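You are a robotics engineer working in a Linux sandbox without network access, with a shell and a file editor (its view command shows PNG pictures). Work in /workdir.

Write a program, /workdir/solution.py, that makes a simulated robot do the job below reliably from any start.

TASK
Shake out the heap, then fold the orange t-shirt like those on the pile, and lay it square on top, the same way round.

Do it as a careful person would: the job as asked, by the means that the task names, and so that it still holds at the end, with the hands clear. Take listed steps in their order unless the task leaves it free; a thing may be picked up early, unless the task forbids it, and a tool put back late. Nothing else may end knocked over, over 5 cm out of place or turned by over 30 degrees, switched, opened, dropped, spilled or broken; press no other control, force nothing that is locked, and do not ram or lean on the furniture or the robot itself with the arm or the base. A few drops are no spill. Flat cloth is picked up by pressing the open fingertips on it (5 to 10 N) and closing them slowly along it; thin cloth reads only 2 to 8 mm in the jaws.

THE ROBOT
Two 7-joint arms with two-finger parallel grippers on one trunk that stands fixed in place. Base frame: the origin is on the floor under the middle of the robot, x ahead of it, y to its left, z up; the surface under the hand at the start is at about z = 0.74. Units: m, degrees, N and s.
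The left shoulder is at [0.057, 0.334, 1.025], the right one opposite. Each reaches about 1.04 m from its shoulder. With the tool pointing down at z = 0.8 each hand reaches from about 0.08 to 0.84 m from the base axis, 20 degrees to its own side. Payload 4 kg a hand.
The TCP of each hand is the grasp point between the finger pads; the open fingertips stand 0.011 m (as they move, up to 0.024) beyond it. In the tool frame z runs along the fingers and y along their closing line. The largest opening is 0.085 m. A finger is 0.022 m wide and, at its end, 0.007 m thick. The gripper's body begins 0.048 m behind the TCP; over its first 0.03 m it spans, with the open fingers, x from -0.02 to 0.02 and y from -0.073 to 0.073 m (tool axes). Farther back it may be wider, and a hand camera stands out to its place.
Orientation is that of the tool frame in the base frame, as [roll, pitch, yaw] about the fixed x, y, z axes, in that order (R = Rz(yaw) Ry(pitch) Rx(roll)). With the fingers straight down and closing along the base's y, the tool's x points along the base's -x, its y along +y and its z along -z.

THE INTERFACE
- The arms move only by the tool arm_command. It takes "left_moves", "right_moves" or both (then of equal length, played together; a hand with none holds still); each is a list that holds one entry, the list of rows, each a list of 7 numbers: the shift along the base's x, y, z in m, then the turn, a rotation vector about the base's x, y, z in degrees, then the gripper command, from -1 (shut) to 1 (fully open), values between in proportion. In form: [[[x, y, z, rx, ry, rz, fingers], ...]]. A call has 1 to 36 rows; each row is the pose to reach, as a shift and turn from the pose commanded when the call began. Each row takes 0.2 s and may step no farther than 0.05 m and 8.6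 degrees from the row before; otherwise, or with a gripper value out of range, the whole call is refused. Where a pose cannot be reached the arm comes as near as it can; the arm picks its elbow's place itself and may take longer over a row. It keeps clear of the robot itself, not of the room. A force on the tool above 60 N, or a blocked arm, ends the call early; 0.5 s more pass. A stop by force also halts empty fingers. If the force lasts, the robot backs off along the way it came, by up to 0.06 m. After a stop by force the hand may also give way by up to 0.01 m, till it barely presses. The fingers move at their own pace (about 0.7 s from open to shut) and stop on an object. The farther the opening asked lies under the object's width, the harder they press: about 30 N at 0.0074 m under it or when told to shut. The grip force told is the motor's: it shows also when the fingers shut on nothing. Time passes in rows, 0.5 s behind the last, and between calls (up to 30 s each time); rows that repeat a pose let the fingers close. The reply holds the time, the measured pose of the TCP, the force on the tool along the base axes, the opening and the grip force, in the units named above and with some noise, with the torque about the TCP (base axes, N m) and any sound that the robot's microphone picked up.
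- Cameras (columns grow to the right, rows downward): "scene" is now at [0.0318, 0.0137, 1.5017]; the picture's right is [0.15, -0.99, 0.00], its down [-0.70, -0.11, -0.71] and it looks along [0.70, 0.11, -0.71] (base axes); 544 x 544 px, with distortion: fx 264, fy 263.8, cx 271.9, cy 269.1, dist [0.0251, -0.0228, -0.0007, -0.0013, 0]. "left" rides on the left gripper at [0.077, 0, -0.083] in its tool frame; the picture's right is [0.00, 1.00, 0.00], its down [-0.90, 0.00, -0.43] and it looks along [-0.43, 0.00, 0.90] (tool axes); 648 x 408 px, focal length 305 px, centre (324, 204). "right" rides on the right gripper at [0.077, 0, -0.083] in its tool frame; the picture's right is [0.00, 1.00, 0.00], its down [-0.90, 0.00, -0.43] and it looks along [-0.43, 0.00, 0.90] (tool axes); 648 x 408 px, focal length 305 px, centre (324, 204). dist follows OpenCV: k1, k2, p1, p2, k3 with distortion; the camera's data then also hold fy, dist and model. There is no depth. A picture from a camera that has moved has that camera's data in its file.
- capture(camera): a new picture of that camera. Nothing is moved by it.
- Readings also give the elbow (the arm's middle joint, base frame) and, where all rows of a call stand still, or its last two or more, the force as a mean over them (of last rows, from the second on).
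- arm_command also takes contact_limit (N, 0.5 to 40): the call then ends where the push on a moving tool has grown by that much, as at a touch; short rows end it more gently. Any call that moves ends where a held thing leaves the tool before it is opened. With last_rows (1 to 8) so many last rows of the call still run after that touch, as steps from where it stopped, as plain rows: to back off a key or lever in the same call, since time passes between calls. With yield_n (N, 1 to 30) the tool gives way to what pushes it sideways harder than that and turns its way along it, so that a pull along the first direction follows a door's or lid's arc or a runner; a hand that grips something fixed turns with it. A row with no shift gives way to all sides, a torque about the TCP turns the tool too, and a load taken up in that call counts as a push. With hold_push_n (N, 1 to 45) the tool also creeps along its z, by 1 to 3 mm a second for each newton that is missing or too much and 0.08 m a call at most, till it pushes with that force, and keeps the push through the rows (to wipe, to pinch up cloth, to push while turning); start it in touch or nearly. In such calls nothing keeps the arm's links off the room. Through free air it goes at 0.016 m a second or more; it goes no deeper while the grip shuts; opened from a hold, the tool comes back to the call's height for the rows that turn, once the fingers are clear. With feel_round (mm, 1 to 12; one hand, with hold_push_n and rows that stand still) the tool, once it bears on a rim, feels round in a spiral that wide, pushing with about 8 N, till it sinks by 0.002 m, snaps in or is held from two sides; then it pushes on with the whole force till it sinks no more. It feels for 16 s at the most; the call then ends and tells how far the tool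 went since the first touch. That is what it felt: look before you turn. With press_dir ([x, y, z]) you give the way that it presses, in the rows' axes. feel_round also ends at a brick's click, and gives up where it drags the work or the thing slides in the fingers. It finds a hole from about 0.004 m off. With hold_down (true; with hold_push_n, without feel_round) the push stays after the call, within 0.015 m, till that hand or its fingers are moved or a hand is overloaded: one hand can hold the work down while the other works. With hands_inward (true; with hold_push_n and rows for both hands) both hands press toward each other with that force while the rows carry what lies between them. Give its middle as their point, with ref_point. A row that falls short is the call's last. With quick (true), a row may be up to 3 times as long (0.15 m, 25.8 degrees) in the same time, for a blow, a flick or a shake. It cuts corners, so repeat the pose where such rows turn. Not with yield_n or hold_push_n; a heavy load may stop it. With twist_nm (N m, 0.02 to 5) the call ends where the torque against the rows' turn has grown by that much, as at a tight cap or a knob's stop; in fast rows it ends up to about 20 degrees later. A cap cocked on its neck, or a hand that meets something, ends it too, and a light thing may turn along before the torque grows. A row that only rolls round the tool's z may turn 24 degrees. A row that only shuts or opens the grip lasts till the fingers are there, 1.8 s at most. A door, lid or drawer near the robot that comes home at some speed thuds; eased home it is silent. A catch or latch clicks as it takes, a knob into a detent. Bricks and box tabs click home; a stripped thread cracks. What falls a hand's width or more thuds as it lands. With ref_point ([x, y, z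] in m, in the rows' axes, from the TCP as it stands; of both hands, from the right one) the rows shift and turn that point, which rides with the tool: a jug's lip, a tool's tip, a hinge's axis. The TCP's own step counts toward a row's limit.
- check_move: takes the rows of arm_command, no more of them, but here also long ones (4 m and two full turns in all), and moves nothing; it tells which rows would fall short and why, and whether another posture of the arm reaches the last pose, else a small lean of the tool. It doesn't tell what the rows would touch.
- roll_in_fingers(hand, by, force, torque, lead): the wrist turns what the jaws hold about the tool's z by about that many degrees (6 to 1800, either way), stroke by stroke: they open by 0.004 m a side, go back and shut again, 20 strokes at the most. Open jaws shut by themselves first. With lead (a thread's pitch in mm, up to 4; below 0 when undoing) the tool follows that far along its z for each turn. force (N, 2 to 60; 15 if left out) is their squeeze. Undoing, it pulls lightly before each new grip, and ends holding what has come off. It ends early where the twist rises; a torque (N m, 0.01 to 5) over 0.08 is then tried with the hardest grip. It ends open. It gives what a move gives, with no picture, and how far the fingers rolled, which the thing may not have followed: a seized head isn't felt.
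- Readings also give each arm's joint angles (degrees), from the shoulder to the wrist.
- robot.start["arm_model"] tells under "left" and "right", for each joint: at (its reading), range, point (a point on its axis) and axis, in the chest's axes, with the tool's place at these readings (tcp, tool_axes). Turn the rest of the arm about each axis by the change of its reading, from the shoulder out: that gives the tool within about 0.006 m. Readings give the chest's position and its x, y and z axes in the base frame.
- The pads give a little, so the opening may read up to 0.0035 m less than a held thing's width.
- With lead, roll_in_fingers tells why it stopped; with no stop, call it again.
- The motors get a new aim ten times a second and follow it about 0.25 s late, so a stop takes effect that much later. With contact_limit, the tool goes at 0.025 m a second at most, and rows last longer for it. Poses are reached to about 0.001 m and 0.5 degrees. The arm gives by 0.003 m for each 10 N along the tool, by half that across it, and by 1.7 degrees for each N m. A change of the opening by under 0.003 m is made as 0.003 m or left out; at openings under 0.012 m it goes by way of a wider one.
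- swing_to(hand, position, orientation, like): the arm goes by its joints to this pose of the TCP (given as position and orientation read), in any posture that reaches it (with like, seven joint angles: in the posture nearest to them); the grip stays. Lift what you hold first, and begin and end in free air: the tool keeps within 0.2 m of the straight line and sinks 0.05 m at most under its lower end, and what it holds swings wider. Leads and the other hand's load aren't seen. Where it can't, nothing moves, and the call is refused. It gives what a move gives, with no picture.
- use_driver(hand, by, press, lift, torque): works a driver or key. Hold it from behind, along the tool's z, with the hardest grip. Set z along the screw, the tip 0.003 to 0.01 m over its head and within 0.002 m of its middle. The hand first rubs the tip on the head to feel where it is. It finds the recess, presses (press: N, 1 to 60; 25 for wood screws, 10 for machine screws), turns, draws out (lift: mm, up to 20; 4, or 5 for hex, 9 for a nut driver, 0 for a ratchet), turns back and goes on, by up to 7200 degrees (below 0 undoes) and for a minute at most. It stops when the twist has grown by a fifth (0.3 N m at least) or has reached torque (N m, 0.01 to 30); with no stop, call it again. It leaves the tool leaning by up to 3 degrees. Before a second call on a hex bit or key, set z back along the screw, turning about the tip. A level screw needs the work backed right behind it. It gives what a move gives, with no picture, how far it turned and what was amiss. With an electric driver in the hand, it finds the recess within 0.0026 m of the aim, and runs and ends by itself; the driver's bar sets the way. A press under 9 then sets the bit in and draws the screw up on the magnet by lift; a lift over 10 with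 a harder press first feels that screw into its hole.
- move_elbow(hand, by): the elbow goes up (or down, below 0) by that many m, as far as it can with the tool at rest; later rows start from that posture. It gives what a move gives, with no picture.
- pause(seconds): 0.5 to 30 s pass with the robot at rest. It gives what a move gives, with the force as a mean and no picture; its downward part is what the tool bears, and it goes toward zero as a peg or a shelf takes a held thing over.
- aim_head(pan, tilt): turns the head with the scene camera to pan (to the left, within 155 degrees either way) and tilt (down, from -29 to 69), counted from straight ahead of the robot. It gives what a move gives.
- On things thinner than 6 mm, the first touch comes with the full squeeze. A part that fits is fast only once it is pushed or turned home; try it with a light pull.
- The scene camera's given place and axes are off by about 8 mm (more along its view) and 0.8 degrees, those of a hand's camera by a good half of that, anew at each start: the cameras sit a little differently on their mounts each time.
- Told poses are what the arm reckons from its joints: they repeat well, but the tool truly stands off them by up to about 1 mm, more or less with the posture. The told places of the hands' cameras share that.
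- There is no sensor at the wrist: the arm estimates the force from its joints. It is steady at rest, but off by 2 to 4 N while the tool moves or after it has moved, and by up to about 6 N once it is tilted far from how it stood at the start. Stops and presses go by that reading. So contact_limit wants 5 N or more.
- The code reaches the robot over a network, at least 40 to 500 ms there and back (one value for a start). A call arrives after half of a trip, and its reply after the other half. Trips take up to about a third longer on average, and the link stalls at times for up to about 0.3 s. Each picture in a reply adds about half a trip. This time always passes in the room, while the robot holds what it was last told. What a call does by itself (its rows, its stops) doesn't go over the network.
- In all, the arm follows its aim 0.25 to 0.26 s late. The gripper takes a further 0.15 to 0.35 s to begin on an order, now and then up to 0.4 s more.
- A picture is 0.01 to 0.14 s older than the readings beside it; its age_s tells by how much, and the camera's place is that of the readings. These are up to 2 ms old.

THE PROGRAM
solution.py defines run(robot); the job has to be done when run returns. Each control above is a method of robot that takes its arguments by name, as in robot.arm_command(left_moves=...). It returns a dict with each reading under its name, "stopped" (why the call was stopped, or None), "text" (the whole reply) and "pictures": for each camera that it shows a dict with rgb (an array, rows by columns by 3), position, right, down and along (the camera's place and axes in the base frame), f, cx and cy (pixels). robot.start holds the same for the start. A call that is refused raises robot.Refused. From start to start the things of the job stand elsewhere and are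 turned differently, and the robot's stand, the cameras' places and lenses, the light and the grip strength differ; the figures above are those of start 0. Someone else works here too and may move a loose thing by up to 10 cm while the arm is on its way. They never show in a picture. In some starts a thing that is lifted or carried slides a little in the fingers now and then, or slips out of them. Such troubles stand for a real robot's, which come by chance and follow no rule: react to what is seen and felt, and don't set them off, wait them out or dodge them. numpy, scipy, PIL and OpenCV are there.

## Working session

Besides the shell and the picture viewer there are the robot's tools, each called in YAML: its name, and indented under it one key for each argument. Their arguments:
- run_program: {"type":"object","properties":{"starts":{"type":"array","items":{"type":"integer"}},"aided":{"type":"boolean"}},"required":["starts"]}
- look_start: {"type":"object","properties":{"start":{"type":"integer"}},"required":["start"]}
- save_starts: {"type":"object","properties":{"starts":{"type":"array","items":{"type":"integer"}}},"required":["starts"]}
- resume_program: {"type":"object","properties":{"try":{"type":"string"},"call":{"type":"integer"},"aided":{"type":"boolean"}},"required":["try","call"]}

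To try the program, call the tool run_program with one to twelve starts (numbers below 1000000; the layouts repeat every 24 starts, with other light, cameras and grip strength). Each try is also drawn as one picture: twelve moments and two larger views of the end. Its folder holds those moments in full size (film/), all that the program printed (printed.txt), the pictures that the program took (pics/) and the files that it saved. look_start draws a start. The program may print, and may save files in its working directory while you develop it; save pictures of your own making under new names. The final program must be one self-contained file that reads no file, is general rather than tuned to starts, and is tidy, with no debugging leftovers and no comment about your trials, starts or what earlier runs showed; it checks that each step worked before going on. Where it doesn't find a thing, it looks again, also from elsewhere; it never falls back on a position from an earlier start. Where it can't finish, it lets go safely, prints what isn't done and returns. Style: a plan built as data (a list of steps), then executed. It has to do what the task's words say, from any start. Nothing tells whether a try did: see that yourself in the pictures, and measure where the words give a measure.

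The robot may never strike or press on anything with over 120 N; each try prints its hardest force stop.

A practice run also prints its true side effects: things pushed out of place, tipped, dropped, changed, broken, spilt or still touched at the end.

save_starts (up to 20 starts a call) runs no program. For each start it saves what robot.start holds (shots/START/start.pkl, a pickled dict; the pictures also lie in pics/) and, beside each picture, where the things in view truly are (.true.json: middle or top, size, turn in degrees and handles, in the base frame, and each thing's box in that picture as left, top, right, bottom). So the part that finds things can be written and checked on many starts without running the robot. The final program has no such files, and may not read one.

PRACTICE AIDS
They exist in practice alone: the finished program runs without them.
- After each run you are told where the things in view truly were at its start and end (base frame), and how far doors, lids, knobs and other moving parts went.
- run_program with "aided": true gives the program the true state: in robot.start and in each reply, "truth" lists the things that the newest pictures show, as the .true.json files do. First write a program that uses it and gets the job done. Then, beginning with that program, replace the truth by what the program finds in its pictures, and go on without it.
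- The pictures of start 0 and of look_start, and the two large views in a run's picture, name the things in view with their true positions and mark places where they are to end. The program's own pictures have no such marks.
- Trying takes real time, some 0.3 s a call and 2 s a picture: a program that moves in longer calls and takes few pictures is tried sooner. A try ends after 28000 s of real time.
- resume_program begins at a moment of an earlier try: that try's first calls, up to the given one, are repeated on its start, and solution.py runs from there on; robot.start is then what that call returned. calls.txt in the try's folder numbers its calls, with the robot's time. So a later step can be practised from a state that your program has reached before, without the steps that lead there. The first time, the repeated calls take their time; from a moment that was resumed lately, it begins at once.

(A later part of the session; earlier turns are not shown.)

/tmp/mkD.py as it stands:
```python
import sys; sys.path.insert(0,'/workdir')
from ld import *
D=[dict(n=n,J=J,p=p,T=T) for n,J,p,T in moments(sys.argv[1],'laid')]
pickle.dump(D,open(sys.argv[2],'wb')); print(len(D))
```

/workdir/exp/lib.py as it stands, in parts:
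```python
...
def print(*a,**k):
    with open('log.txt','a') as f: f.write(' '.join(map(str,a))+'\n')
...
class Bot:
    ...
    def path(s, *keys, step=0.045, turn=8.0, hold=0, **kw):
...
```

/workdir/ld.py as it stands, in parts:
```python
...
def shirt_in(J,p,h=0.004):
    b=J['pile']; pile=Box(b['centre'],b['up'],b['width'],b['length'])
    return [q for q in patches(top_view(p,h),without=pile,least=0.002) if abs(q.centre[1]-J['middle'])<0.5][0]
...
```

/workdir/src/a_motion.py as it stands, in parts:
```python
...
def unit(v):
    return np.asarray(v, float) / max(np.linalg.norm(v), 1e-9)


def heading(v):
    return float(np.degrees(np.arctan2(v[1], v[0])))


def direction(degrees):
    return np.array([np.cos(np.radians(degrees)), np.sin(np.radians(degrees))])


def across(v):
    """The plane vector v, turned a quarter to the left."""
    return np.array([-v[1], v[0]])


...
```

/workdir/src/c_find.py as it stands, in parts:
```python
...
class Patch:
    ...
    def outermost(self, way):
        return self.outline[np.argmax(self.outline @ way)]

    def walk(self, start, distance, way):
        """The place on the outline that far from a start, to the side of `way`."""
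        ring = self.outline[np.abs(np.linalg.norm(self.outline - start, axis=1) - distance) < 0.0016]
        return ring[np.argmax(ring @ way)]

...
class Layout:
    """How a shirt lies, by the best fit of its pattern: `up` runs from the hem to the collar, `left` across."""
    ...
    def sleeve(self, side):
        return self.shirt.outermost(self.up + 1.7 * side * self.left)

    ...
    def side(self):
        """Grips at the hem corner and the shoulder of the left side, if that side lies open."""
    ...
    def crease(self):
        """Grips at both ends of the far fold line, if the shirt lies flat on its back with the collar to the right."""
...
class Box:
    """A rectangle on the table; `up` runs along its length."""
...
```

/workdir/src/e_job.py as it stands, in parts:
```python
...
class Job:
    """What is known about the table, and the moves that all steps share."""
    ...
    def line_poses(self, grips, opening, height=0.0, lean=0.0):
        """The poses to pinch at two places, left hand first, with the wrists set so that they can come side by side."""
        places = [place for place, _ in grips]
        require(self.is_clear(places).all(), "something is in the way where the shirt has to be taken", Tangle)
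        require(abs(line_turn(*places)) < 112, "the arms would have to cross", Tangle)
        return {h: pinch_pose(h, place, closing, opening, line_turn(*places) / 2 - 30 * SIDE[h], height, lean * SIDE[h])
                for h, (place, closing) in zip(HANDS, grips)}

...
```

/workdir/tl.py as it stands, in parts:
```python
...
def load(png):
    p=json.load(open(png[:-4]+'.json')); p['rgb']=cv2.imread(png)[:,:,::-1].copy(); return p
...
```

View /workdir/view/a.png

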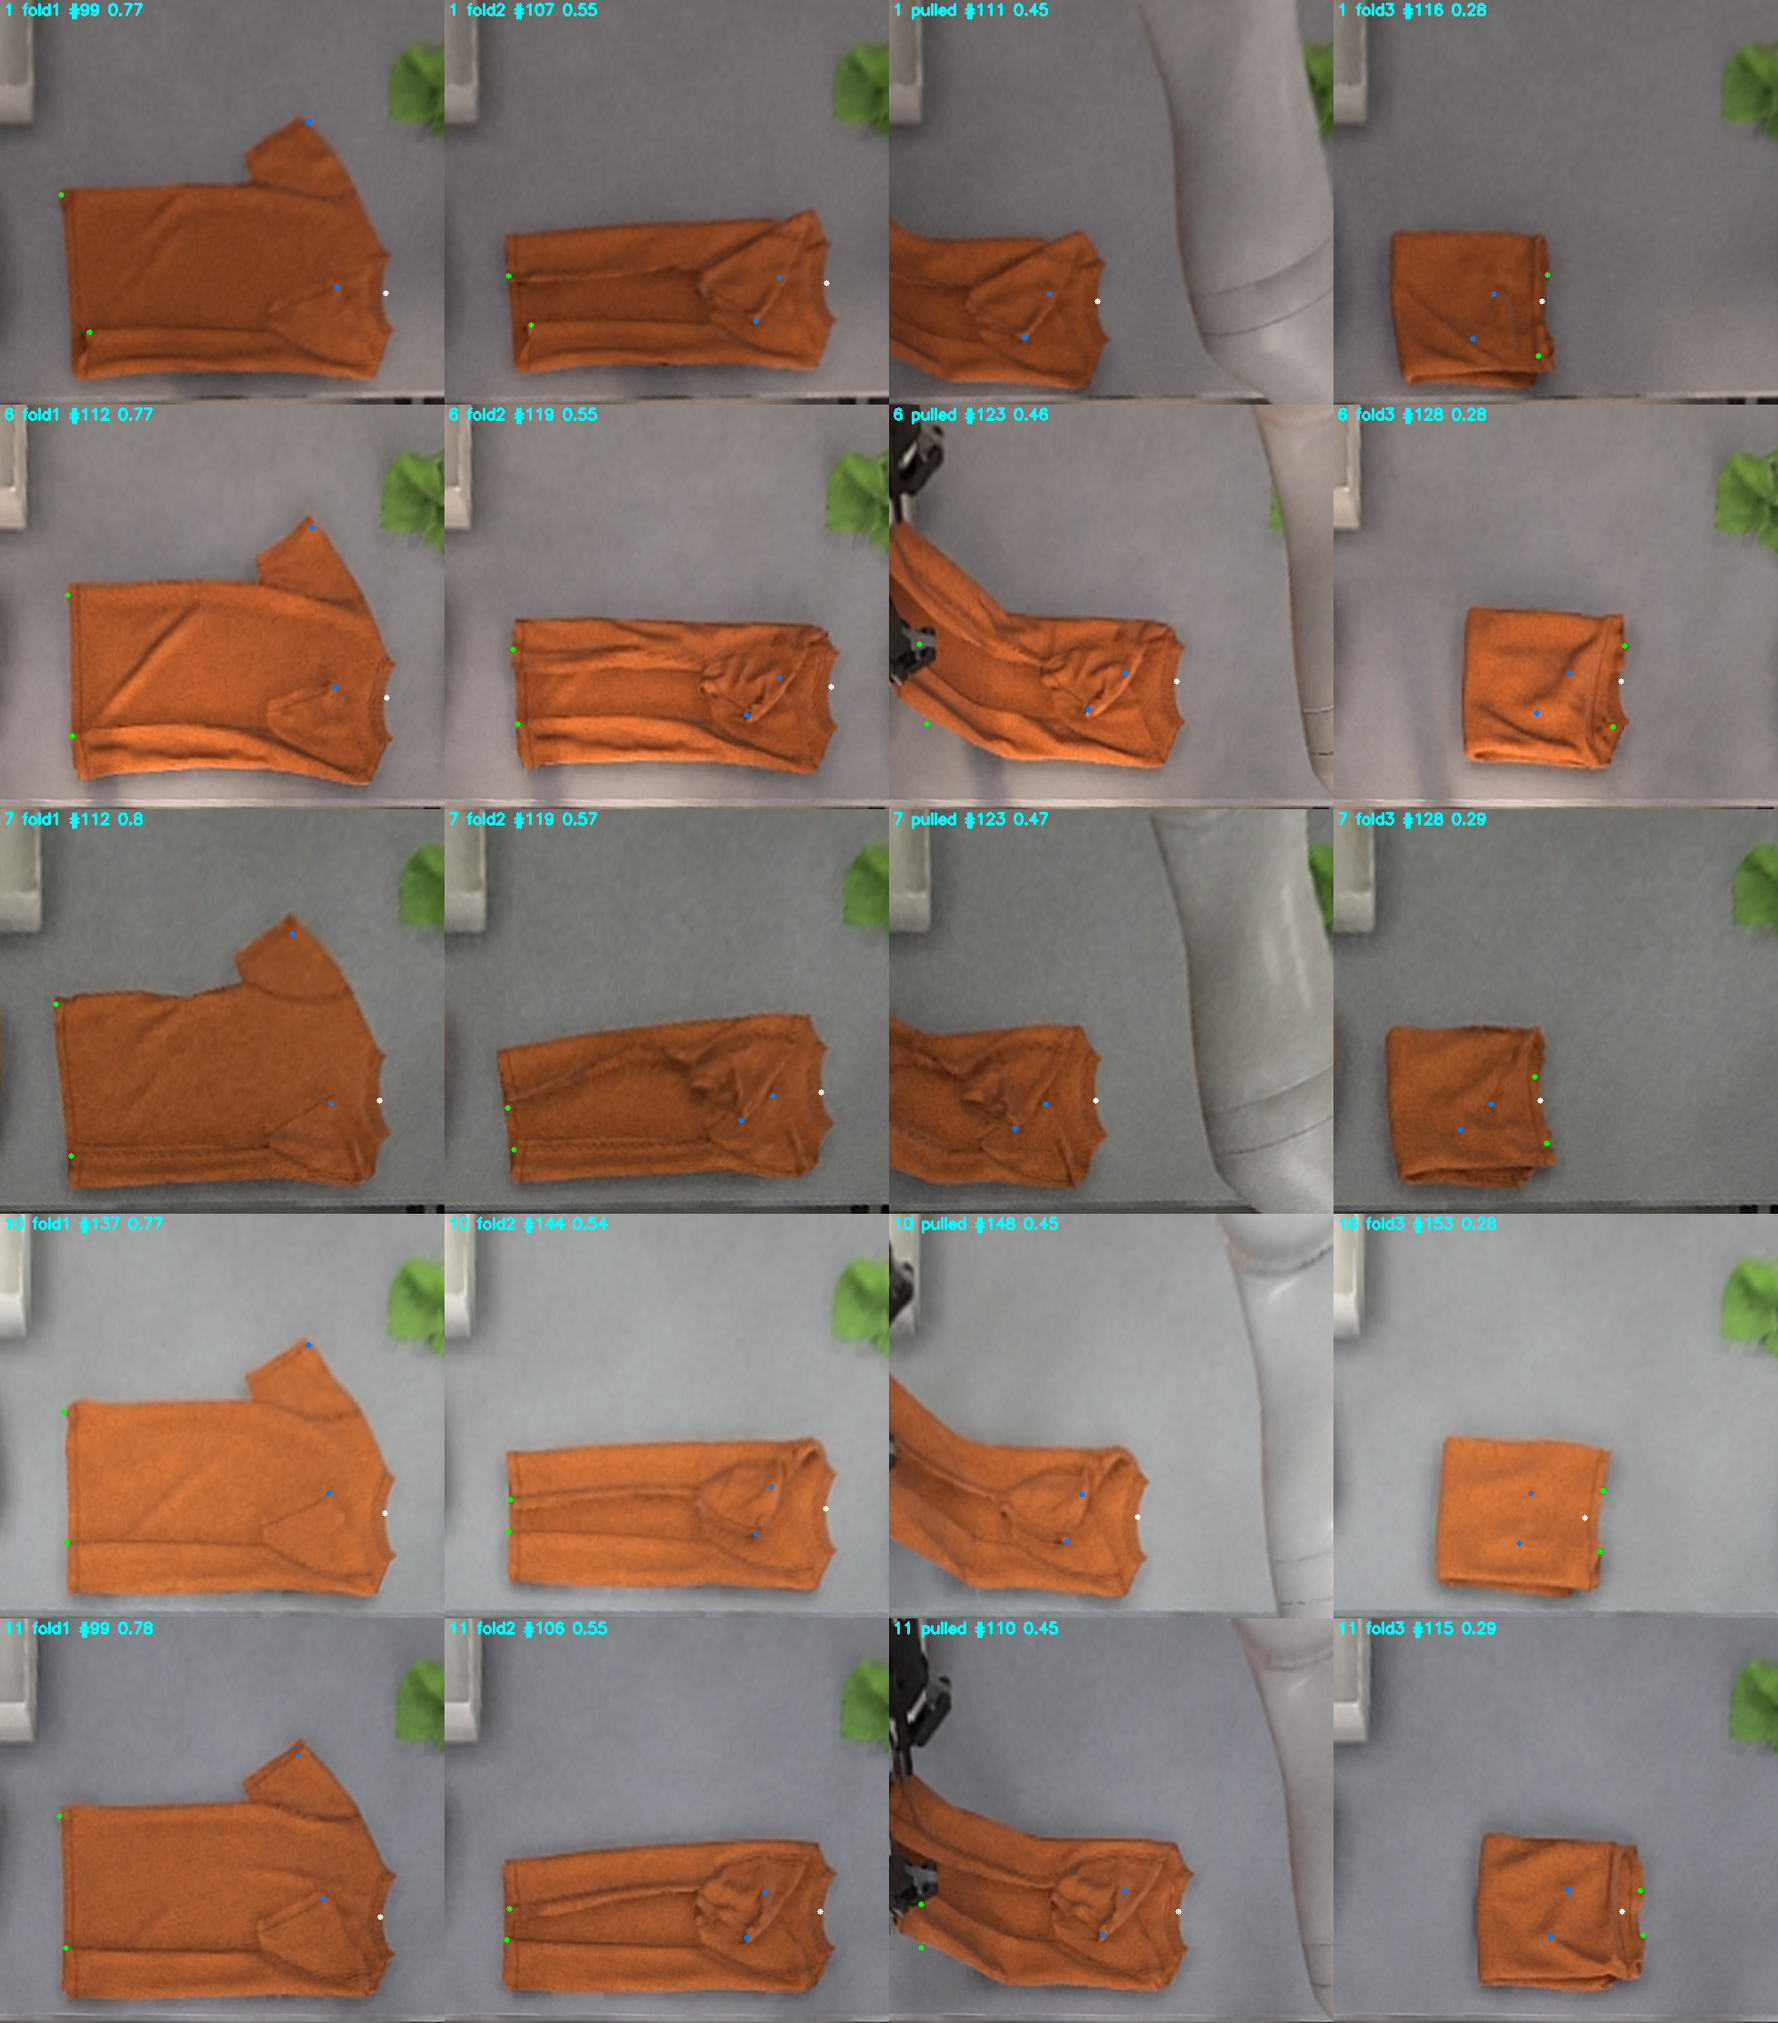

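```bash
cd /workdir; python /tmp/mkD.py '019_*' /tmp/D19.pkl; cat > /tmp/s2.py <<'EOF'
import sys; sys.path.insert(0,'/workdir')
import ld
from ld import *
exec(open('/workdir/src/e_job.py').read(),ld.__dict__); ld.log=lambda *a:None
D=sum([pickle.load(open(f,'rb')) for f in sys.argv[1].split(',')],[])
for d in D:
    T=d['T']; oc=np.array(T['own_corners'])[:,:2]; ta=heading(np.array(T['neck'][:2])-oc[:2].mean(0))
    s=shirt_in(d['J'],d['p'],0.005); L=Layout(s,direction(90*round(ta/90))); t=heading(L.up)
    if not -125<t<30: continue
    corners=s.outline[s.corners()]
    corner=corners[np.argmax(corners@(L.left-L.up))]
    seam=np.array([s.walk(corner,x,L.up+L.left) for x in np.linspace(.03,.18,11)])
    up,ts=unit(seam[-1]-seam[0]),L.sleeve(1)-corner; bend=np.abs((seam-corner)@across(up)).mean()
    job=ld.Job.__new__(ld.Job); job.others=d['J'].get('others',[]); job.front=d['J']['front']; b=d['J']['pile']; job.pile=Box(b['centre'],b['up'],b['width'],b['length'])
    g=L.side(); why=''
    if g:
        try: job.line_poses(g,0.04)
        except Exception as e: why=str(e)[:20]+str(np.round([p for p,_ in g],3).tolist())
    print(d['n'],f"t{t:.0f}/{ta:.0f} a{s.area:.3f} open{T['lies_open']} roll{np.linalg.norm(oc[:2]-corner,axis=1).min():.3f} bend{bend:.4f} dot{up@L.up:.2f} d{np.linalg.norm(ts):.3f} out{ts@across(up):.3f} tiperr{np.linalg.norm(oc[2:]-L.sleeve(1),axis=1).min():.3f}",'P' if L.chest is not None else '-', 'seam' if L.seam() else 'NOSEAM', 'crease' if L.crease() else '',why)
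EOF
python /tmp/s2.py /tmp/D19.pkl; python /tmp/v6.py /tmp/D19.pkl None 0.0034
```

```text
86
019.1#63 t0/2 a0.146 open0.79 roll0.033 bend0.0015 dot1.00 d0.387 out0.005 tiperr0.061 P seam  
019.1#75 t-72/-72 a0.146 open0.8 roll0.008 bend0.0128 dot0.99 d0.377 out0.077 tiperr0.013 - seam  
019.1#87 t-84/-84 a0.169 open0.93 roll0.006 bend0.0050 dot1.00 d0.362 out0.090 tiperr0.015 P seam crease 
019.3#76 t-30/-76 a0.096 open0.53 roll0.081 bend0.0118 dot0.93 d0.256 out0.009 tiperr0.011 - NOSEAM  
019.3#99 t0/-1 a0.158 open0.86 roll0.009 bend0.0014 dot1.00 d0.326 out0.064 tiperr0.002 - NOSEAM  
019.3#125 t-90/-101 a0.103 open0.56 roll0.012 bend0.0049 dot1.00 d0.353 out0.067 tiperr0.011 - seam  
019.3#138 t-78/-80 a0.171 open0.92 roll0.003 bend0.0029 dot1.00 d0.359 out0.100 tiperr0.004 - seam  
019.3#150 t-84/-87 a0.162 open0.87 roll0.023 bend0.0089 dot0.99 d0.337 out0.099 tiperr0.021 P NOSEAM  
019.3#213 t0/2 a0.129 open0.7 roll0.009 bend0.0326 dot1.00 d0.360 out-0.023 tiperr0.098 P NOSEAM  
019.6#88 t0/0 a0.169 open0.92 roll0.004 bend0.0045 dot1.00 d0.385 out0.065 tiperr0.014 - seam  
019.6#100 t-78/-77 a0.169 open0.92 roll0.010 bend0.0038 dot1.00 d0.366 out0.058 tiperr0.045 P seam crease 
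019.7#88 t0/-1 a0.148 open0.78 roll0.019 bend0.0023 dot1.00 d0.383 out0.040 tiperr0.070 - seam  
019.7#100 t-66/-73 a0.167 open0.89 roll0.006 bend0.0056 dot1.00 d0.376 out0.089 tiperr0.011 P seam crease 
019.9#103 t-24/-60 a0.103 open0.59 roll0.011 bend0.0080 dot1.00 d0.381 out0.085 tiperr0.007 P seam  something is in the [[0.25, 0.132], [0.599, 0.04]]
019.9#127 t0/-2 a0.152 open0.83 roll0.006 bend0.0046 dot1.00 d0.398 out0.045 tiperr0.044 P seam  
019.9#139 t-78/-78 a0.166 open0.92 roll0.004 bend0.0016 dot1.00 d0.378 out0.082 tiperr0.005 - seam  
019.9#151 t-84/-84 a0.165 open0.91 roll0.006 bend0.0015 dot1.00 d0.370 out0.095 tiperr0.011 P seam crease 
019.10#89 t0/-1 a0.151 open0.8 roll0.025 bend0.0002 dot1.00 d0.391 out0.032 tiperr0.056 - seam  
019.10#101 t-78/-80 a0.165 open0.89 roll0.004 bend0.0018 dot1.00 d0.384 out0.033 tiperr0.053 P seam  
019.10#113 t-84/-83 a0.165 open0.9 roll0.009 bend0.0007 dot1.00 d0.361 out0.087 tiperr0.004 - seam  
019.10#125 t-84/-91 a0.161 open0.88 roll0.007 bend0.0054 dot1.00 d0.372 out0.080 tiperr0.010 P seam crease 
019.11#63 t0/-2 a0.161 open0.86 roll0.004 bend0.0058 dot1.00 d0.421 out0.033 tiperr0.046 P seam  
019.11#75 t-84/-82 a0.178 open0.95 roll0.005 bend0.0048 dot1.00 d0.370 out0.077 tiperr0.033 - seam  
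019.11#87 t-84/-89 a0.171 open0.91 roll0.006 bend0.0056 dot1.00 d0.373 out0.090 tiperr0.010 P seam crease 
019.11#181 t-42/-69 a0.100 open0.56 roll0.006 bend0.0133 dot0.98 d0.383 out0.061 tiperr0.003 - seam  
019.11#205 t0/-4 a0.168 open0.9 roll0.003 bend0.0094 dot1.00 d0.399 out0.027 tiperr0.043 P seam  
019.11#217 t-84/-79 a0.169 open0.9 roll0.004 bend0.0008 dot0.99 d0.411 out0.033 tiperr0.070 - seam  
019.12#63 t0/-1 a0.154 open0.83 roll0.020 bend0.0070 dot1.00 d0.391 out0.012 tiperr0.049 P seam  
019.12#75 t-78/-77 a0.165 open0.9 roll0.004 bend0.0042 dot1.00 d0.395 out0.061 tiperr0.043 - seam  
019.12#87 t-90/-93 a0.159 open0.87 roll0.002 bend0.0007 dot1.00 d0.361 out0.089 tiperr0.013 P seam crease 
019.12#169 t0/2 a0.156 open0.85 roll0.013 bend0.0082 dot1.00 d0.377 out0.020 tiperr0.027 P seam  
019.12#181 t-72/-68 a0.173 open0.95 roll0.223 bend0.0558 dot0.86 d0.105 out0.087 tiperr0.006 - NOSEAM  
019.12#206 t-48/-71 a0.100 open0.57 roll0.024 bend0.0040 dot0.95 d0.364 out0.059 tiperr0.008 - seam  
019.15#88 t0/-1 a0.152 open0.87 roll0.027 bend0.0091 dot1.00 d0.338 out0.087 tiperr0.014 - NOSEAM  
019.15#113 t-114/-106 a0.093 open0.54 roll0.008 bend0.0073 dot0.99 d0.334 out0.004 tiperr0.018 - NOSEAM  
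019.15#139 t-120/-95 a0.100 open0.58 roll0.002 bend0.0103 dot0.93 d0.370 out-0.062 tiperr0.015 - NOSEAM  
019.15#177 t-30/-62 a0.098 open0.58 roll0.023 bend0.0056 dot0.99 d0.364 out0.052 tiperr0.015 P seam  
019.17#113 t0/-0 a0.164 open0.89 roll0.004 bend0.0044 dot1.00 d0.397 out0.059 tiperr0.015 - seam  
019.17#125 t-78/-75 a0.170 open0.92 roll0.308 bend0.0255 dot0.68 d0.084 out0.034 tiperr0.079 P NOSEAM  
019.17#150 t-42/-63 a0.111 open0.6 roll0.006 bend0.0061 dot0.99 d0.346 out0.073 tiperr0.015 - seam  
019.19#87 t18/17 a0.143 open0.8 roll0.004 bend0.0177 dot1.00 d0.291 out0.002 tiperr0.009 - NOSEAM  
019.19#111 t0/-2 a0.160 open0.88 roll0.006 bend0.0029 dot1.00 d0.367 out0.072 tiperr0.013 - seam  
019.19#123 t-72/-73 a0.162 open0.9 roll0.057 bend0.0070 dot1.00 d0.301 out0.097 tiperr0.005 P NOSEAM  
019.19#135 t-12/-16 a0.137 open0.75 roll0.008 bend0.0089 dot1.00 d0.342 out0.086 tiperr0.011 - NOSEAM  
019.23#90 t0/6 a0.162 open0.85 roll0.036 bend0.0029 dot1.00 d0.338 out0.078 tiperr0.022 - NOSEAM  
019.23#114 t0/2 a0.172 open0.9 roll0.251 bend0.0521 dot0.83 d0.103 out0.083 tiperr0.025 - NOSEAM  
019.23#138 t-6/1 a0.167 open0.87 roll0.028 bend0.0043 dot0.99 d0.357 out0.073 tiperr0.018 - seam  
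019.23#150 t-72/-70 a0.170 open0.9 roll0.017 bend0.0039 dot0.98 d0.397 out0.059 tiperr0.007 P seam  
```

View /workdir/view/a.png

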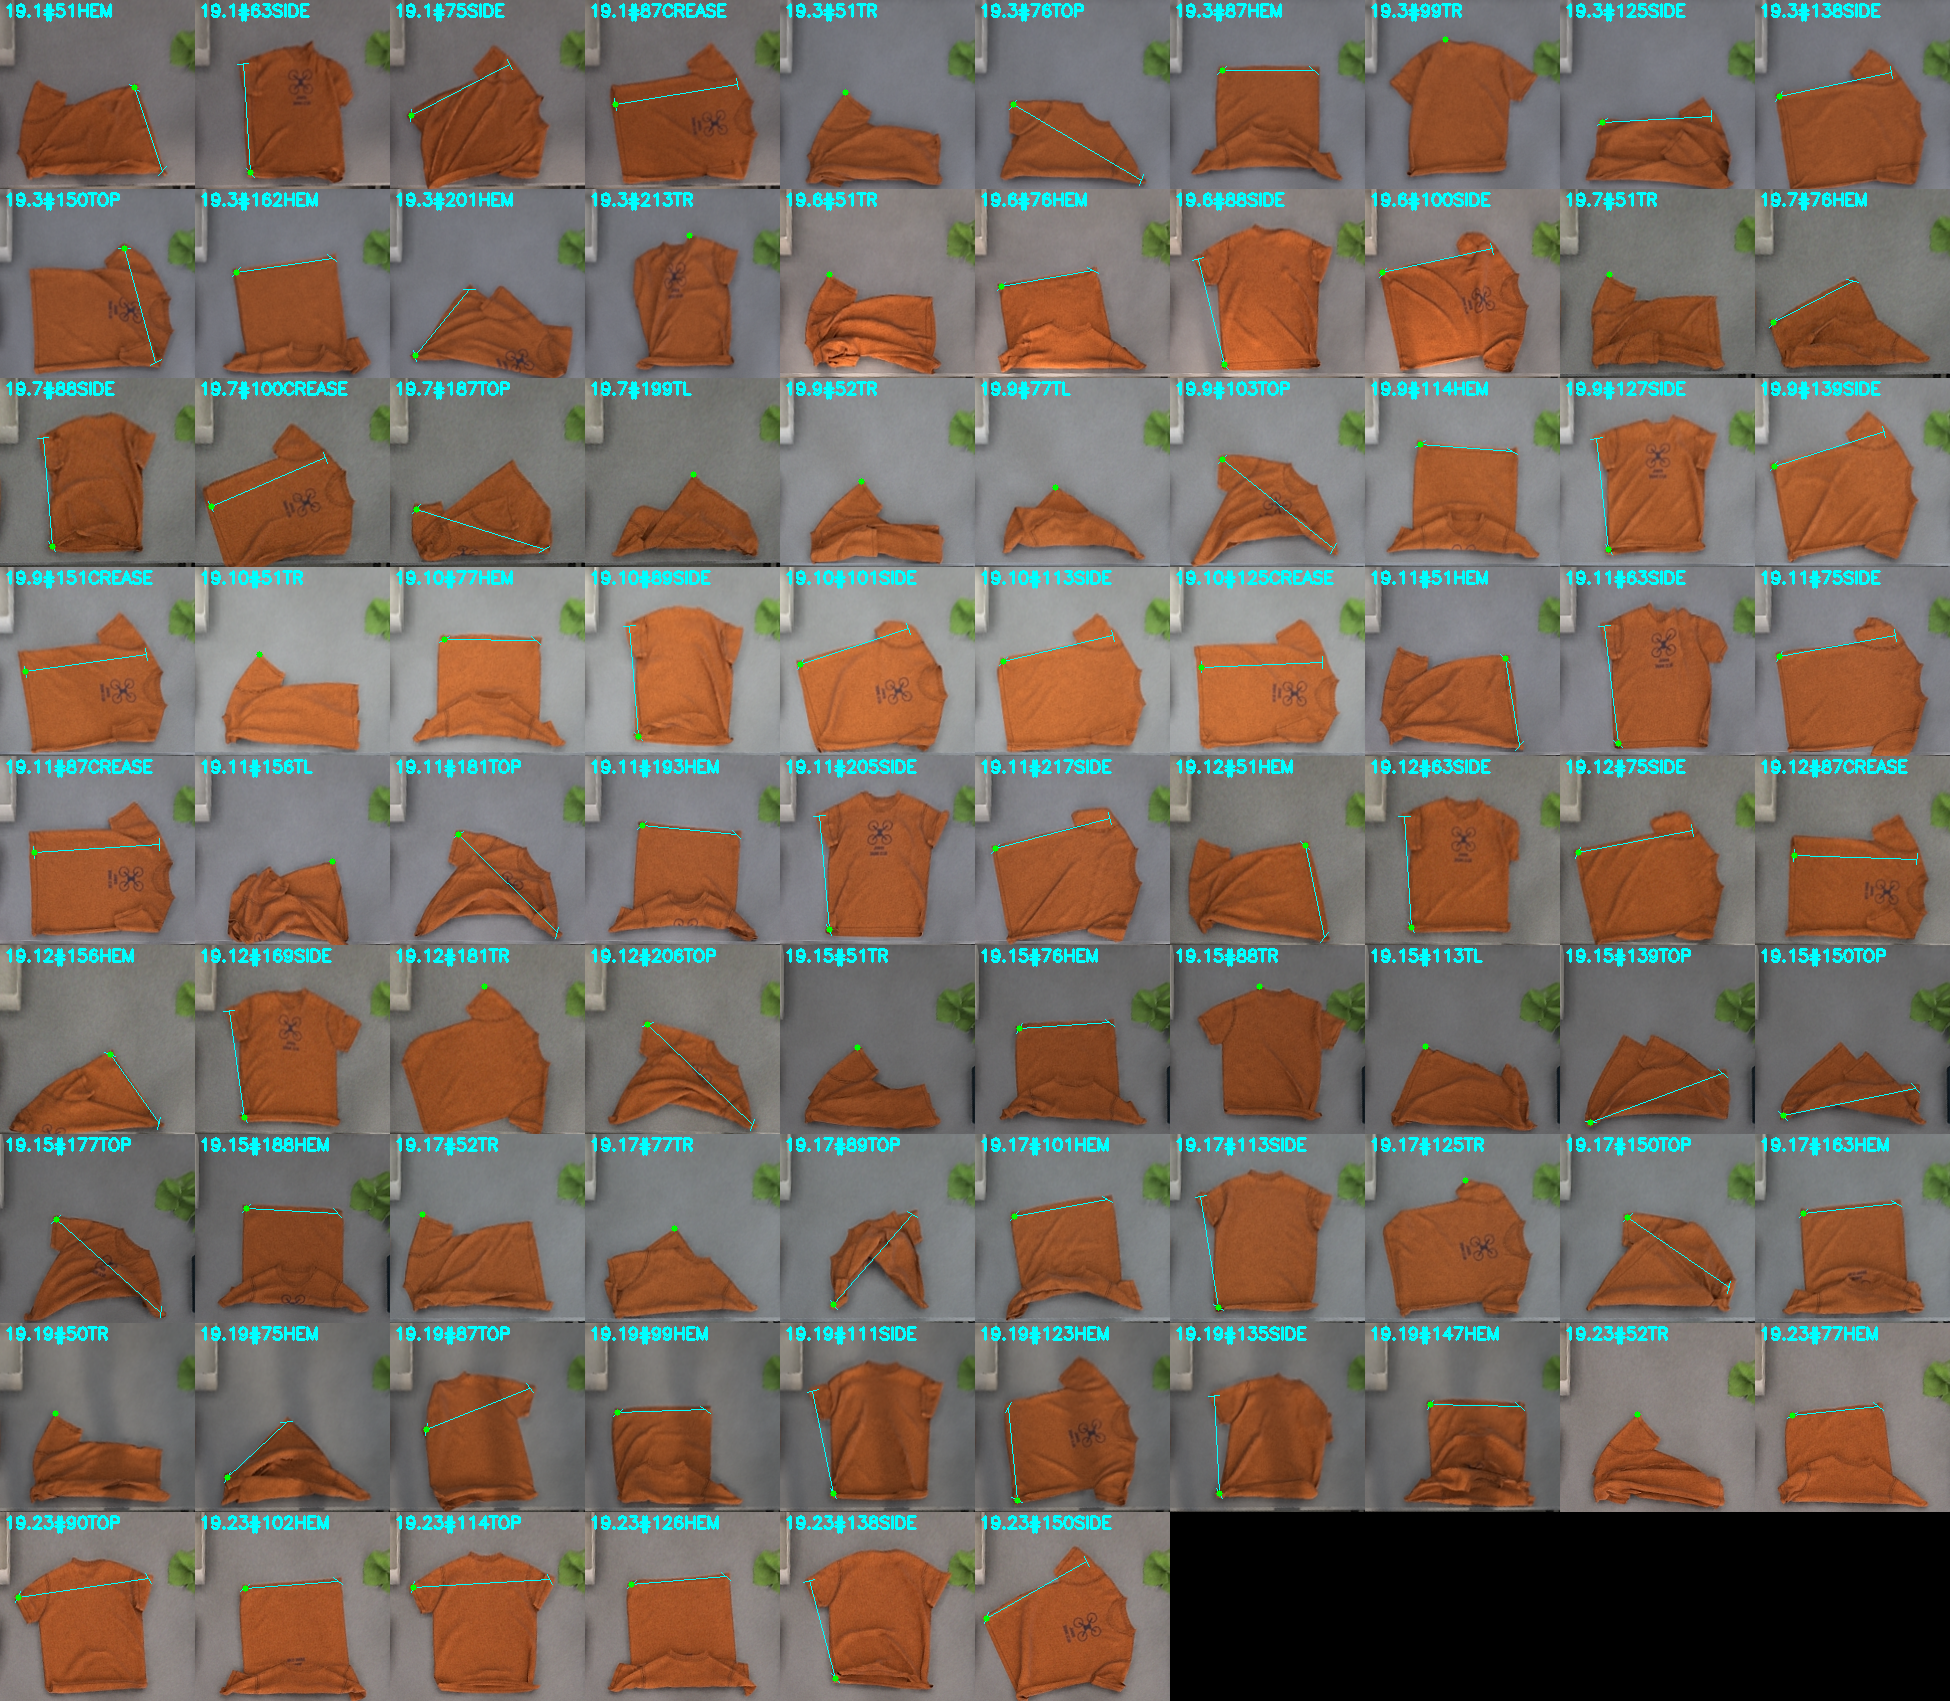

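```bash
cd /workdir; cp -r src /tmp/src019; cat > /tmp/s3.py <<'EOF'
import sys; sys.path.insert(0,'/workdir')
import ld
from ld import *
ld.log=lambda *a:None
D=sum([pickle.load(open(f,'rb')) for f in sys.argv[1].split(',')],[])
for d in D:
    T=d['T']; oc=np.array(T['own_corners'])[:,:2]; ta=heading(np.array(T['neck'][:2])-oc[:2].mean(0))
    s=shirt_in(d['J'],d['p'],0.005); L=Layout(s,direction(90*round(ta/90))); t=heading(L.up)
    if not -125<t<30: continue
    corner=s.outermost(L.left-L.up)
    try: seam=np.array([s.walk(corner,x,L.up+L.left) for x in np.linspace(.03,.18,11)])
    except Exception as e: print(d['n'],e); continue
    up,ts=unit(seam[-1]-seam[0]),L.sleeve(1)-corner; bend=np.abs((seam-corner)@across(up)).mean()
    old=L.seam()
    if old is None or np.linalg.norm(old[0]-corner)>0.004: print(d['n'],f"t{t:.0f}/{ta:.0f} a{s.area:.3f} open{T['lies_open']} roll{np.linalg.norm(oc[:2]-corner,axis=1).min():.3f} bend{bend:.4f} dot{up@L.up:.2f} d{np.linalg.norm(ts):.3f} out{ts@across(up):.3f} tiperr{np.linalg.norm(oc[2:]-L.sleeve(1),axis=1).min():.3f}",'P' if L.chest is not None else '-', f'seam shift{np.linalg.norm(old[0]-corner):.3f} oldbend{old[2]:.4f}' if old else 'NOSEAM', 'crease' if L.crease() else '')
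EOF
python /tmp/s3.py /tmp/D17.pkl,/tmp/D18.pkl,/tmp/D19.pkl; grep -n -B12 -A3 "SETBACK" runs/019_start7/log.txt | cut -c1-260 | tail -40
```

```text
017.0#76 t-84/-89 a0.091 open0.51 roll0.096 bend0.0027 dot1.00 d0.238 out0.019 tiperr0.225 - NOSEAM 
017.2#103 t-48/-82 a0.113 open0.56 roll0.054 bend0.0077 dot0.98 d0.341 out0.042 tiperr0.028 - NOSEAM 
017.2#128 t-36/-74 a0.112 open0.56 roll0.027 bend0.0151 dot0.99 d0.340 out0.060 tiperr0.035 - NOSEAM 
017.4#88 t6/15 a0.143 open0.8 roll0.061 bend0.0074 dot0.99 d0.289 out-0.006 tiperr0.024 - NOSEAM 
017.5#101 t-6/3 a0.170 open0.87 roll0.017 bend0.0049 dot0.97 d0.417 out0.009 tiperr0.054 - seam shift0.006 oldbend0.0011 
017.5#113 t0/0 a0.171 open0.88 roll0.010 bend0.0026 dot1.00 d0.414 out0.029 tiperr0.054 - seam shift0.006 oldbend0.0012 
017.8#63 t0/-8 a0.152 open0.8 roll0.013 bend0.0039 dot1.00 d0.418 out0.032 tiperr0.053 P seam shift0.006 oldbend0.0077 
017.8#87 t-96/-95 a0.139 open0.74 roll0.012 bend0.0036 dot0.99 d0.334 out0.092 tiperr0.023 - NOSEAM 
017.8#112 t-48/-71 a0.094 open0.52 roll0.007 bend0.0041 dot0.87 d0.356 out0.017 tiperr0.006 - seam shift0.013 oldbend0.0071 
017.8#137 t-48/-58 a0.107 open0.59 roll0.006 bend0.0024 dot0.95 d0.373 out0.054 tiperr0.011 - seam shift0.012 oldbend0.0085 
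017.13#123 t-96/-99 a0.117 open0.67 roll0.005 bend0.0006 dot1.00 d0.367 out0.072 tiperr0.016 - seam shift0.006 oldbend0.0044 
017.14#103 t24/25 a0.080 open0.45 roll0.083 bend0.0371 dot0.57 d0.035 out0.035 tiperr0.018 - NOSEAM 
017.16#101 t-120/-101 a0.088 open0.49 roll0.030 bend0.0216 dot0.85 d0.316 out-0.050 tiperr0.004 P NOSEAM 
017.20#112 t-84/-83 a0.141 open0.78 roll0.032 bend0.0181 dot0.96 d0.369 out0.052 tiperr0.016 P seam shift0.029 oldbend0.0209 
017.20#137 t-48/-70 a0.104 open0.59 roll0.009 bend0.0035 dot0.93 d0.362 out0.048 tiperr0.010 - seam shift0.010 oldbend0.0059 
017.21#63 t0/-4 a0.136 open0.73 roll0.019 bend0.0065 dot1.00 d0.398 out0.004 tiperr0.059 P seam shift0.007 oldbend0.0034 
017.21#75 t-90/-85 a0.159 open0.86 roll0.005 bend0.0132 dot0.97 d0.379 out0.050 tiperr0.013 - seam shift0.006 oldbend0.0136 
017.22#101 t-48/-91 a0.087 open0.51 roll0.013 bend0.0089 dot0.94 d0.382 out-0.061 tiperr0.013 P NOSEAM 
017.22#126 t-48/-72 a0.102 open0.59 roll0.031 bend0.0101 dot0.95 d0.347 out0.063 tiperr0.007 - seam shift0.006 oldbend0.0150 
017.22#138 t-66/-78 a0.114 open0.65 roll0.102 bend0.0113 dot0.99 d0.268 out0.031 tiperr0.007 P NOSEAM 
017.22#163 t-48/-71 a0.102 open0.6 roll0.007 bend0.0023 dot0.96 d0.358 out0.055 tiperr0.007 - seam shift0.010 oldbend0.0070 
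018.2#112 t0/2 a0.157 open0.87 roll0.022 bend0.0022 dot1.00 d0.365 out0.038 tiperr0.062 P seam shift0.006 oldbend0.0059 
018.4#104 t-102/-102 a0.138 open0.76 roll0.060 bend0.0036 dot0.98 d0.290 out0.123 tiperr0.019 - NOSEAM 
018.4#117 t-90/-92 a0.147 open0.82 roll0.052 bend0.0036 dot0.99 d0.288 out0.097 tiperr0.013 - NOSEAM 
018.4#129 t-90/-86 a0.146 open0.81 roll0.073 bend0.0017 dot1.00 d0.287 out0.089 tiperr0.006 - NOSEAM 
018.5#75 t0/-4 a0.137 open0.68 roll0.128 bend0.0060 dot1.00 d0.359 out-0.032 tiperr0.156 - NOSEAM 
018.5#87 t-102/-91 a0.133 open0.68 roll0.140 bend0.0069 dot1.00 d0.341 out0.023 tiperr0.036 P NOSEAM 
018.5#99 t-72/-81 a0.140 open0.73 roll0.060 bend0.0210 dot0.96 d0.227 out0.024 tiperr0.016 - NOSEAM 
018.5#124 t-18/-3 a0.172 open0.87 roll0.021 bend0.0069 dot0.96 d0.429 out0.041 tiperr0.040 - seam shift0.006 oldbend0.0093 
018.8#99 t0/3 a0.161 open0.86 roll0.018 bend0.0021 dot1.00 d0.386 out0.021 tiperr0.067 P seam shift0.006 oldbend0.0044 
018.13#87 t0/2 a0.146 open0.81 roll0.014 bend0.0055 dot1.00 d0.352 out0.068 tiperr0.008 - seam shift0.011 oldbend0.0113 
018.13#99 t-66/-77 a0.135 open0.75 roll0.067 bend0.0173 dot1.00 d0.338 out0.062 tiperr0.006 P NOSEAM 
018.13#124 t-42/-66 a0.099 open0.56 roll0.008 bend0.0048 dot0.99 d0.323 out0.059 tiperr0.004 - seam shift0.030 oldbend0.0250 
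018.14#75 t-6/2 a0.124 open0.64 roll0.132 bend0.0040 dot0.99 d0.365 out-0.033 tiperr0.106 - NOSEAM 
018.14#87 t-90/-86 a0.125 open0.66 roll0.052 bend0.0180 dot0.95 d0.313 out0.012 tiperr0.001 P NOSEAM 
018.14#99 t-78/-79 a0.161 open0.87 roll0.023 bend0.0372 dot0.92 d0.260 out-0.007 tiperr0.009 - NOSEAM 
018.14#124 t-48/-74 a0.098 open0.54 roll0.009 bend0.0051 dot0.94 d0.372 out0.029 tiperr0.001 - seam shift0.006 oldbend0.0094 
018.16#63 t0/-3 a0.126 open0.68 roll0.030 bend0.0070 dot1.00 d0.395 out0.005 tiperr0.057 P seam shift0.006 oldbend0.0109 
019.1#87 t-84/-84 a0.169 open0.93 roll0.011 bend0.0013 dot1.00 d0.367 out0.093 tiperr0.015 P seam shift0.006 oldbend0.0050 crease
019.3#76 t-30/-76 a0.096 open0.53 roll0.081 bend0.0118 dot0.93 d0.256 out0.009 tiperr0.011 - NOSEAM 
019.3#99 t0/-1 a0.158 open0.86 roll0.009 bend0.0033 dot1.00 d0.323 out0.062 tiperr0.002 - NOSEAM 
019.3#150 t-84/-87 a0.162 open0.87 roll0.023 bend0.0089 dot0.99 d0.337 out0.099 tiperr0.021 P NOSEAM 
019.3#213 t0/2 a0.129 open0.7 roll0.009 bend0.0326 dot1.00 d0.360 out-0.023 tiperr0.098 P NOSEAM 
019.9#103 t-24/-60 a0.103 open0.59 roll0.004 bend0.0018 dot1.00 d0.376 out0.079 tiperr0.007 P seam shift0.007 oldbend0.0080 
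019.10#113 t-84/-83 a0.165 open0.9 roll0.004 bend0.0022 dot1.00 d0.366 out0.084 tiperr0.004 - seam shift0.006 oldbend0.0007 
019.11#63 t0/-2 a0.161 open0.86 roll0.007 bend0.0036 dot1.00 d0.417 out0.035 tiperr0.046 P seam shift0.006 oldbend0.0058 
019.12#169 t0/2 a0.156 open0.85 roll0.011 bend0.0119 dot1.00 d0.373 out0.017 tiperr0.027 P seam shift0.006 oldbend0.0082 
019.12#181 t-72/-68 a0.173 open0.95 roll0.043 bend0.0203 dot1.00 d0.350 out0.089 tiperr0.006 - NOSEAM 
019.12#206 t-48/-71 a0.100 open0.57 roll0.010 bend0.0044 dot0.95 d0.351 out0.053 tiperr0.008 - seam shift0.014 oldbend0.0040 
019.15#88 t0/-1 a0.152 open0.87 roll0.019 bend0.0032 dot1.00 d0.330 out0.081 tiperr0.014 - NOSEAM 
019.15#113 t-114/-106 a0.093 open0.54 roll0.008 bend0.0073 dot0.99 d0.334 out0.004 tiperr0.018 - NOSEAM 
019.15#139 t-120/-95 a0.100 open0.58 roll0.002 bend0.0103 dot0.93 d0.370 out-0.062 tiperr0.015 - NOSEAM 
019.15#177 t-30/-62 a0.098 open0.58 roll0.019 bend0.0091 dot0.99 d0.361 out0.049 tiperr0.015 P seam shift0.004 oldbend0.0056 
019.17#125 t-78/-75 a0.170 open0.92 roll0.045 bend0.0194 dot0.99 d0.388 out0.014 tiperr0.079 P NOSEAM 
019.19#87 t18/17 a0.143 open0.8 roll0.004 bend0.0177 dot1.00 d0.291 out0.002 tiperr0.009 - NOSEAM 
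019.19#123 t-72/-73 a0.162 open0.9 roll0.057 bend0.0070 dot1.00 d0.301 out0.097 tiperr0.005 P NOSEAM 
019.19#135 t-12/-16 a0.137 open0.75 roll0.008 bend0.0089 dot1.00 d0.342 out0.086 tiperr0.011 - NOSEAM 
019.23#90 t0/6 a0.162 open0.85 roll0.036 bend0.0029 dot1.00 d0.338 out0.078 tiperr0.022 - NOSEAM 
019.23#114 t0/2 a0.172 open0.9 roll0.014 bend0.0104 dot1.00 d0.360 out0.080 tiperr0.025 - NOSEAM 
019.23#150 t-72/-70 a0.170 open0.9 roll0.019 bend0.0014 dot0.98 d0.393 out0.054 tiperr0.007 P seam shift0.004 oldbend0.0039 
77-[ 3779s clk 308.3] #128 pic32 fold3 l:[0.502, 0.45, 1.03] F[-1.5, 1.3, 1.3] g0.0852 r:[0.5, -0.561, 1.03] F[-0.3, 0.0, 0.1] g0.0852 
78-    T {'corners': [[0.326, -0.012, 0.749], [0.351, -0.236, 0.75], [0.541, -0.217, 0.756], [0.543, 0.012, 0.749]], 'top_z': 0.78, 'own_corners': [[0.391, -0.228, 0.745], [0.49, -0.211, 0.744], [0.411, -0.1, 0.752], [0.449, -0.146, 0.747]], 'lies_open': 0.29,
79-packet [ 0.4417 -0.1071] -88.8949 0.2290 0.2253 0.0167 pile [0.4726 0.1889] -3.1171 0.1991 0.2281
80-[ 3815s clk 313.2] down l:[0.362, -0.02, 0.768] F[0.7, 1.3, 10.2] g0.0477 r:[0.52, -0.004, 0.769] F[-1.4, -0.9, 10.5] g0.0468 
81-[ 3890s clk 315.4] closed l:[0.363, -0.019, 0.772] F[0.8, -0.8, 11.5] g0.0075 r:[0.52, -0.004, 0.772] F[-0.4, 0.3, 7.9] g0.0075 
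82-[ 4097s clk 322.7] #134 pic34 over l:[0.606, 0.262, 1.045] F[-2.8, -1.2, 1.9] g0.0072 r:[0.595, 0.102, 1.045] F[-0.9, -0.6, -0.7] g0.0072 
83-    T {'corners': [[0.544, 0.102, 0.828], [0.6, 0.079, 0.992], [0.634, 0.304, 0.854], [0.566, 0.297, 0.827]], 'top_z': 1.049, 'own_corners': [[0.591, 0.269, 0.822], [0.595, 0.15, 0.823], [0.603, 0.217, 0.911], [0.615, 0.192, 0.878]], 'lies_open': 0.09, 'nec
84-pile again (array([0.4725, 0.1889]), -2.9732488452400343, np.float64(0.19919150853703937), np.float64(0.22787178603726532))
85-[ 4281s clk 333.8] == #138 inspect l:[0.501, 0.451, 1.03] F[-2.5, 0.3, 1.3] g0.0852 r:[0.499, -0.562, 1.029] F[-1.4, 1.8, -1.0] g0.0852 
86-[ 4285s clk 336.0] #140 pic35 close4 l:[0.46, 0.188, 1.061] F[-0.7, 0.9, 0.6] g0.0852 r:[0.499, -0.562, 1.03] F[-2.2, -0.1, -0.4] g0.0852 
87-    T {'corners': [[0.338, 0.096, 0.792], [0.561, 0.071, 0.788], [0.568, 0.295, 0.793], [0.365, 0.308, 0.798]], 'top_z': 0.817, 'own_corners': [[0.557, 0.272, 0.788], [0.542, 0.141, 0.796], [0.494, 0.216, 0.793], [0.515, 0.195, 0.803]], 'lies_open': 0.31, '
88-inspect 0.2326 0.2445 0.0096 0.0295 -0.0267 -0.0130
89:[ 4289s clk 338.2] SETBACK #141 FORCED redo l:[0.501, 0.451, 1.029] F[-2.1, 0.7, 1.2] g0.0852 r:[0.499, -0.562, 1.03] F[-1.4, 1.0, 0.6] g0.0852 
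90-[ 4295s clk 342.0] == #144 pick_up l:[0.501, 0.451, 1.03] F[-1.1, 1.7, 2.3] g0.0852 r:[0.5, -0.562, 1.03] F[-1.1, 0.0, 1.3] g0.0852 
91-[ 4326s clk 346.3] down l:[0.544, 0.186, 0.806] F[-2.0, -0.5, 4.0] g0.0603 r:[0.5, -0.562, 1.03] F[-0.9, 0.1, 1.5] g0.0852 
92-[ 4419s clk 349.1] closed l:[0.544, 0.186, 0.81] F[-3.3, -0.5, 6.9] g0.0048 r:[0.5, -0.562, 1.03] F[-1.0, 0.2, 1.6] g0.0852 
93-[ 4504s clk 352.1] == #150 shake_out l:[0.536, 0.189, 1.258] F[-0.7, 0.4, 1.0] g0.0048 r:[0.5, -0.561, 1.03] F[-1.0, 0.5, 0.9] g0.0852 
94-[ 4775s clk 365.8] #155 pic37 trail l:[0.553, 0.124, 1.003] F[-0.4, -0.4, 0.6] g0.0045 r:[0.5, -0.562, 1.03] F[-1.7, 0.7, 1.8] g0.0852 
95-    T {'corners': [[0.443, 0.112, 0.814], [0.469, 0.022, 0.821], [0.609, 0.07, 0.755], [0.588, 0.172, 0.892]], 'top_z': 1.002, 'own_corners': [[0.578, 0.16, 0.857], [0.582, 0.119, 0.923], [0.525, 0.114, 0.936], [0.53, 0.115, 0.955]], 'lies_open': 0.12, 'nec
96:[ 4848s clk 370.4] SETBACK #156 the right hand fell short l:[0.554, 0.124, 1.004] F[-0.8, 1.7, -0.2] g0.0045 r:[0.67, 0.05, 0.907] F[-1.8, 0.6, -0.2] g0.0852 
97-[ 4919s clk 385.4] == #162 pick_up l:[0.5, 0.45, 1.03] F[-1.6, 1.2, 0.0] g0.0852 r:[0.5, -0.562, 1.03] F[-0.7, 0.3, -0.3] g0.0852 
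98-tip left [0.652 0.198] [0.5479 0.8366] [0.619  0.1742] [0.4669 0.8843]
99-[ 4985s clk 392.6] down l:[0.614, 0.161, 0.765] F[-2.3, 1.0, 7.8] g0.0408 r:[0.5, -0.561, 1.03] F[-1.5, 0.3, -0.3] g0.0852 
```

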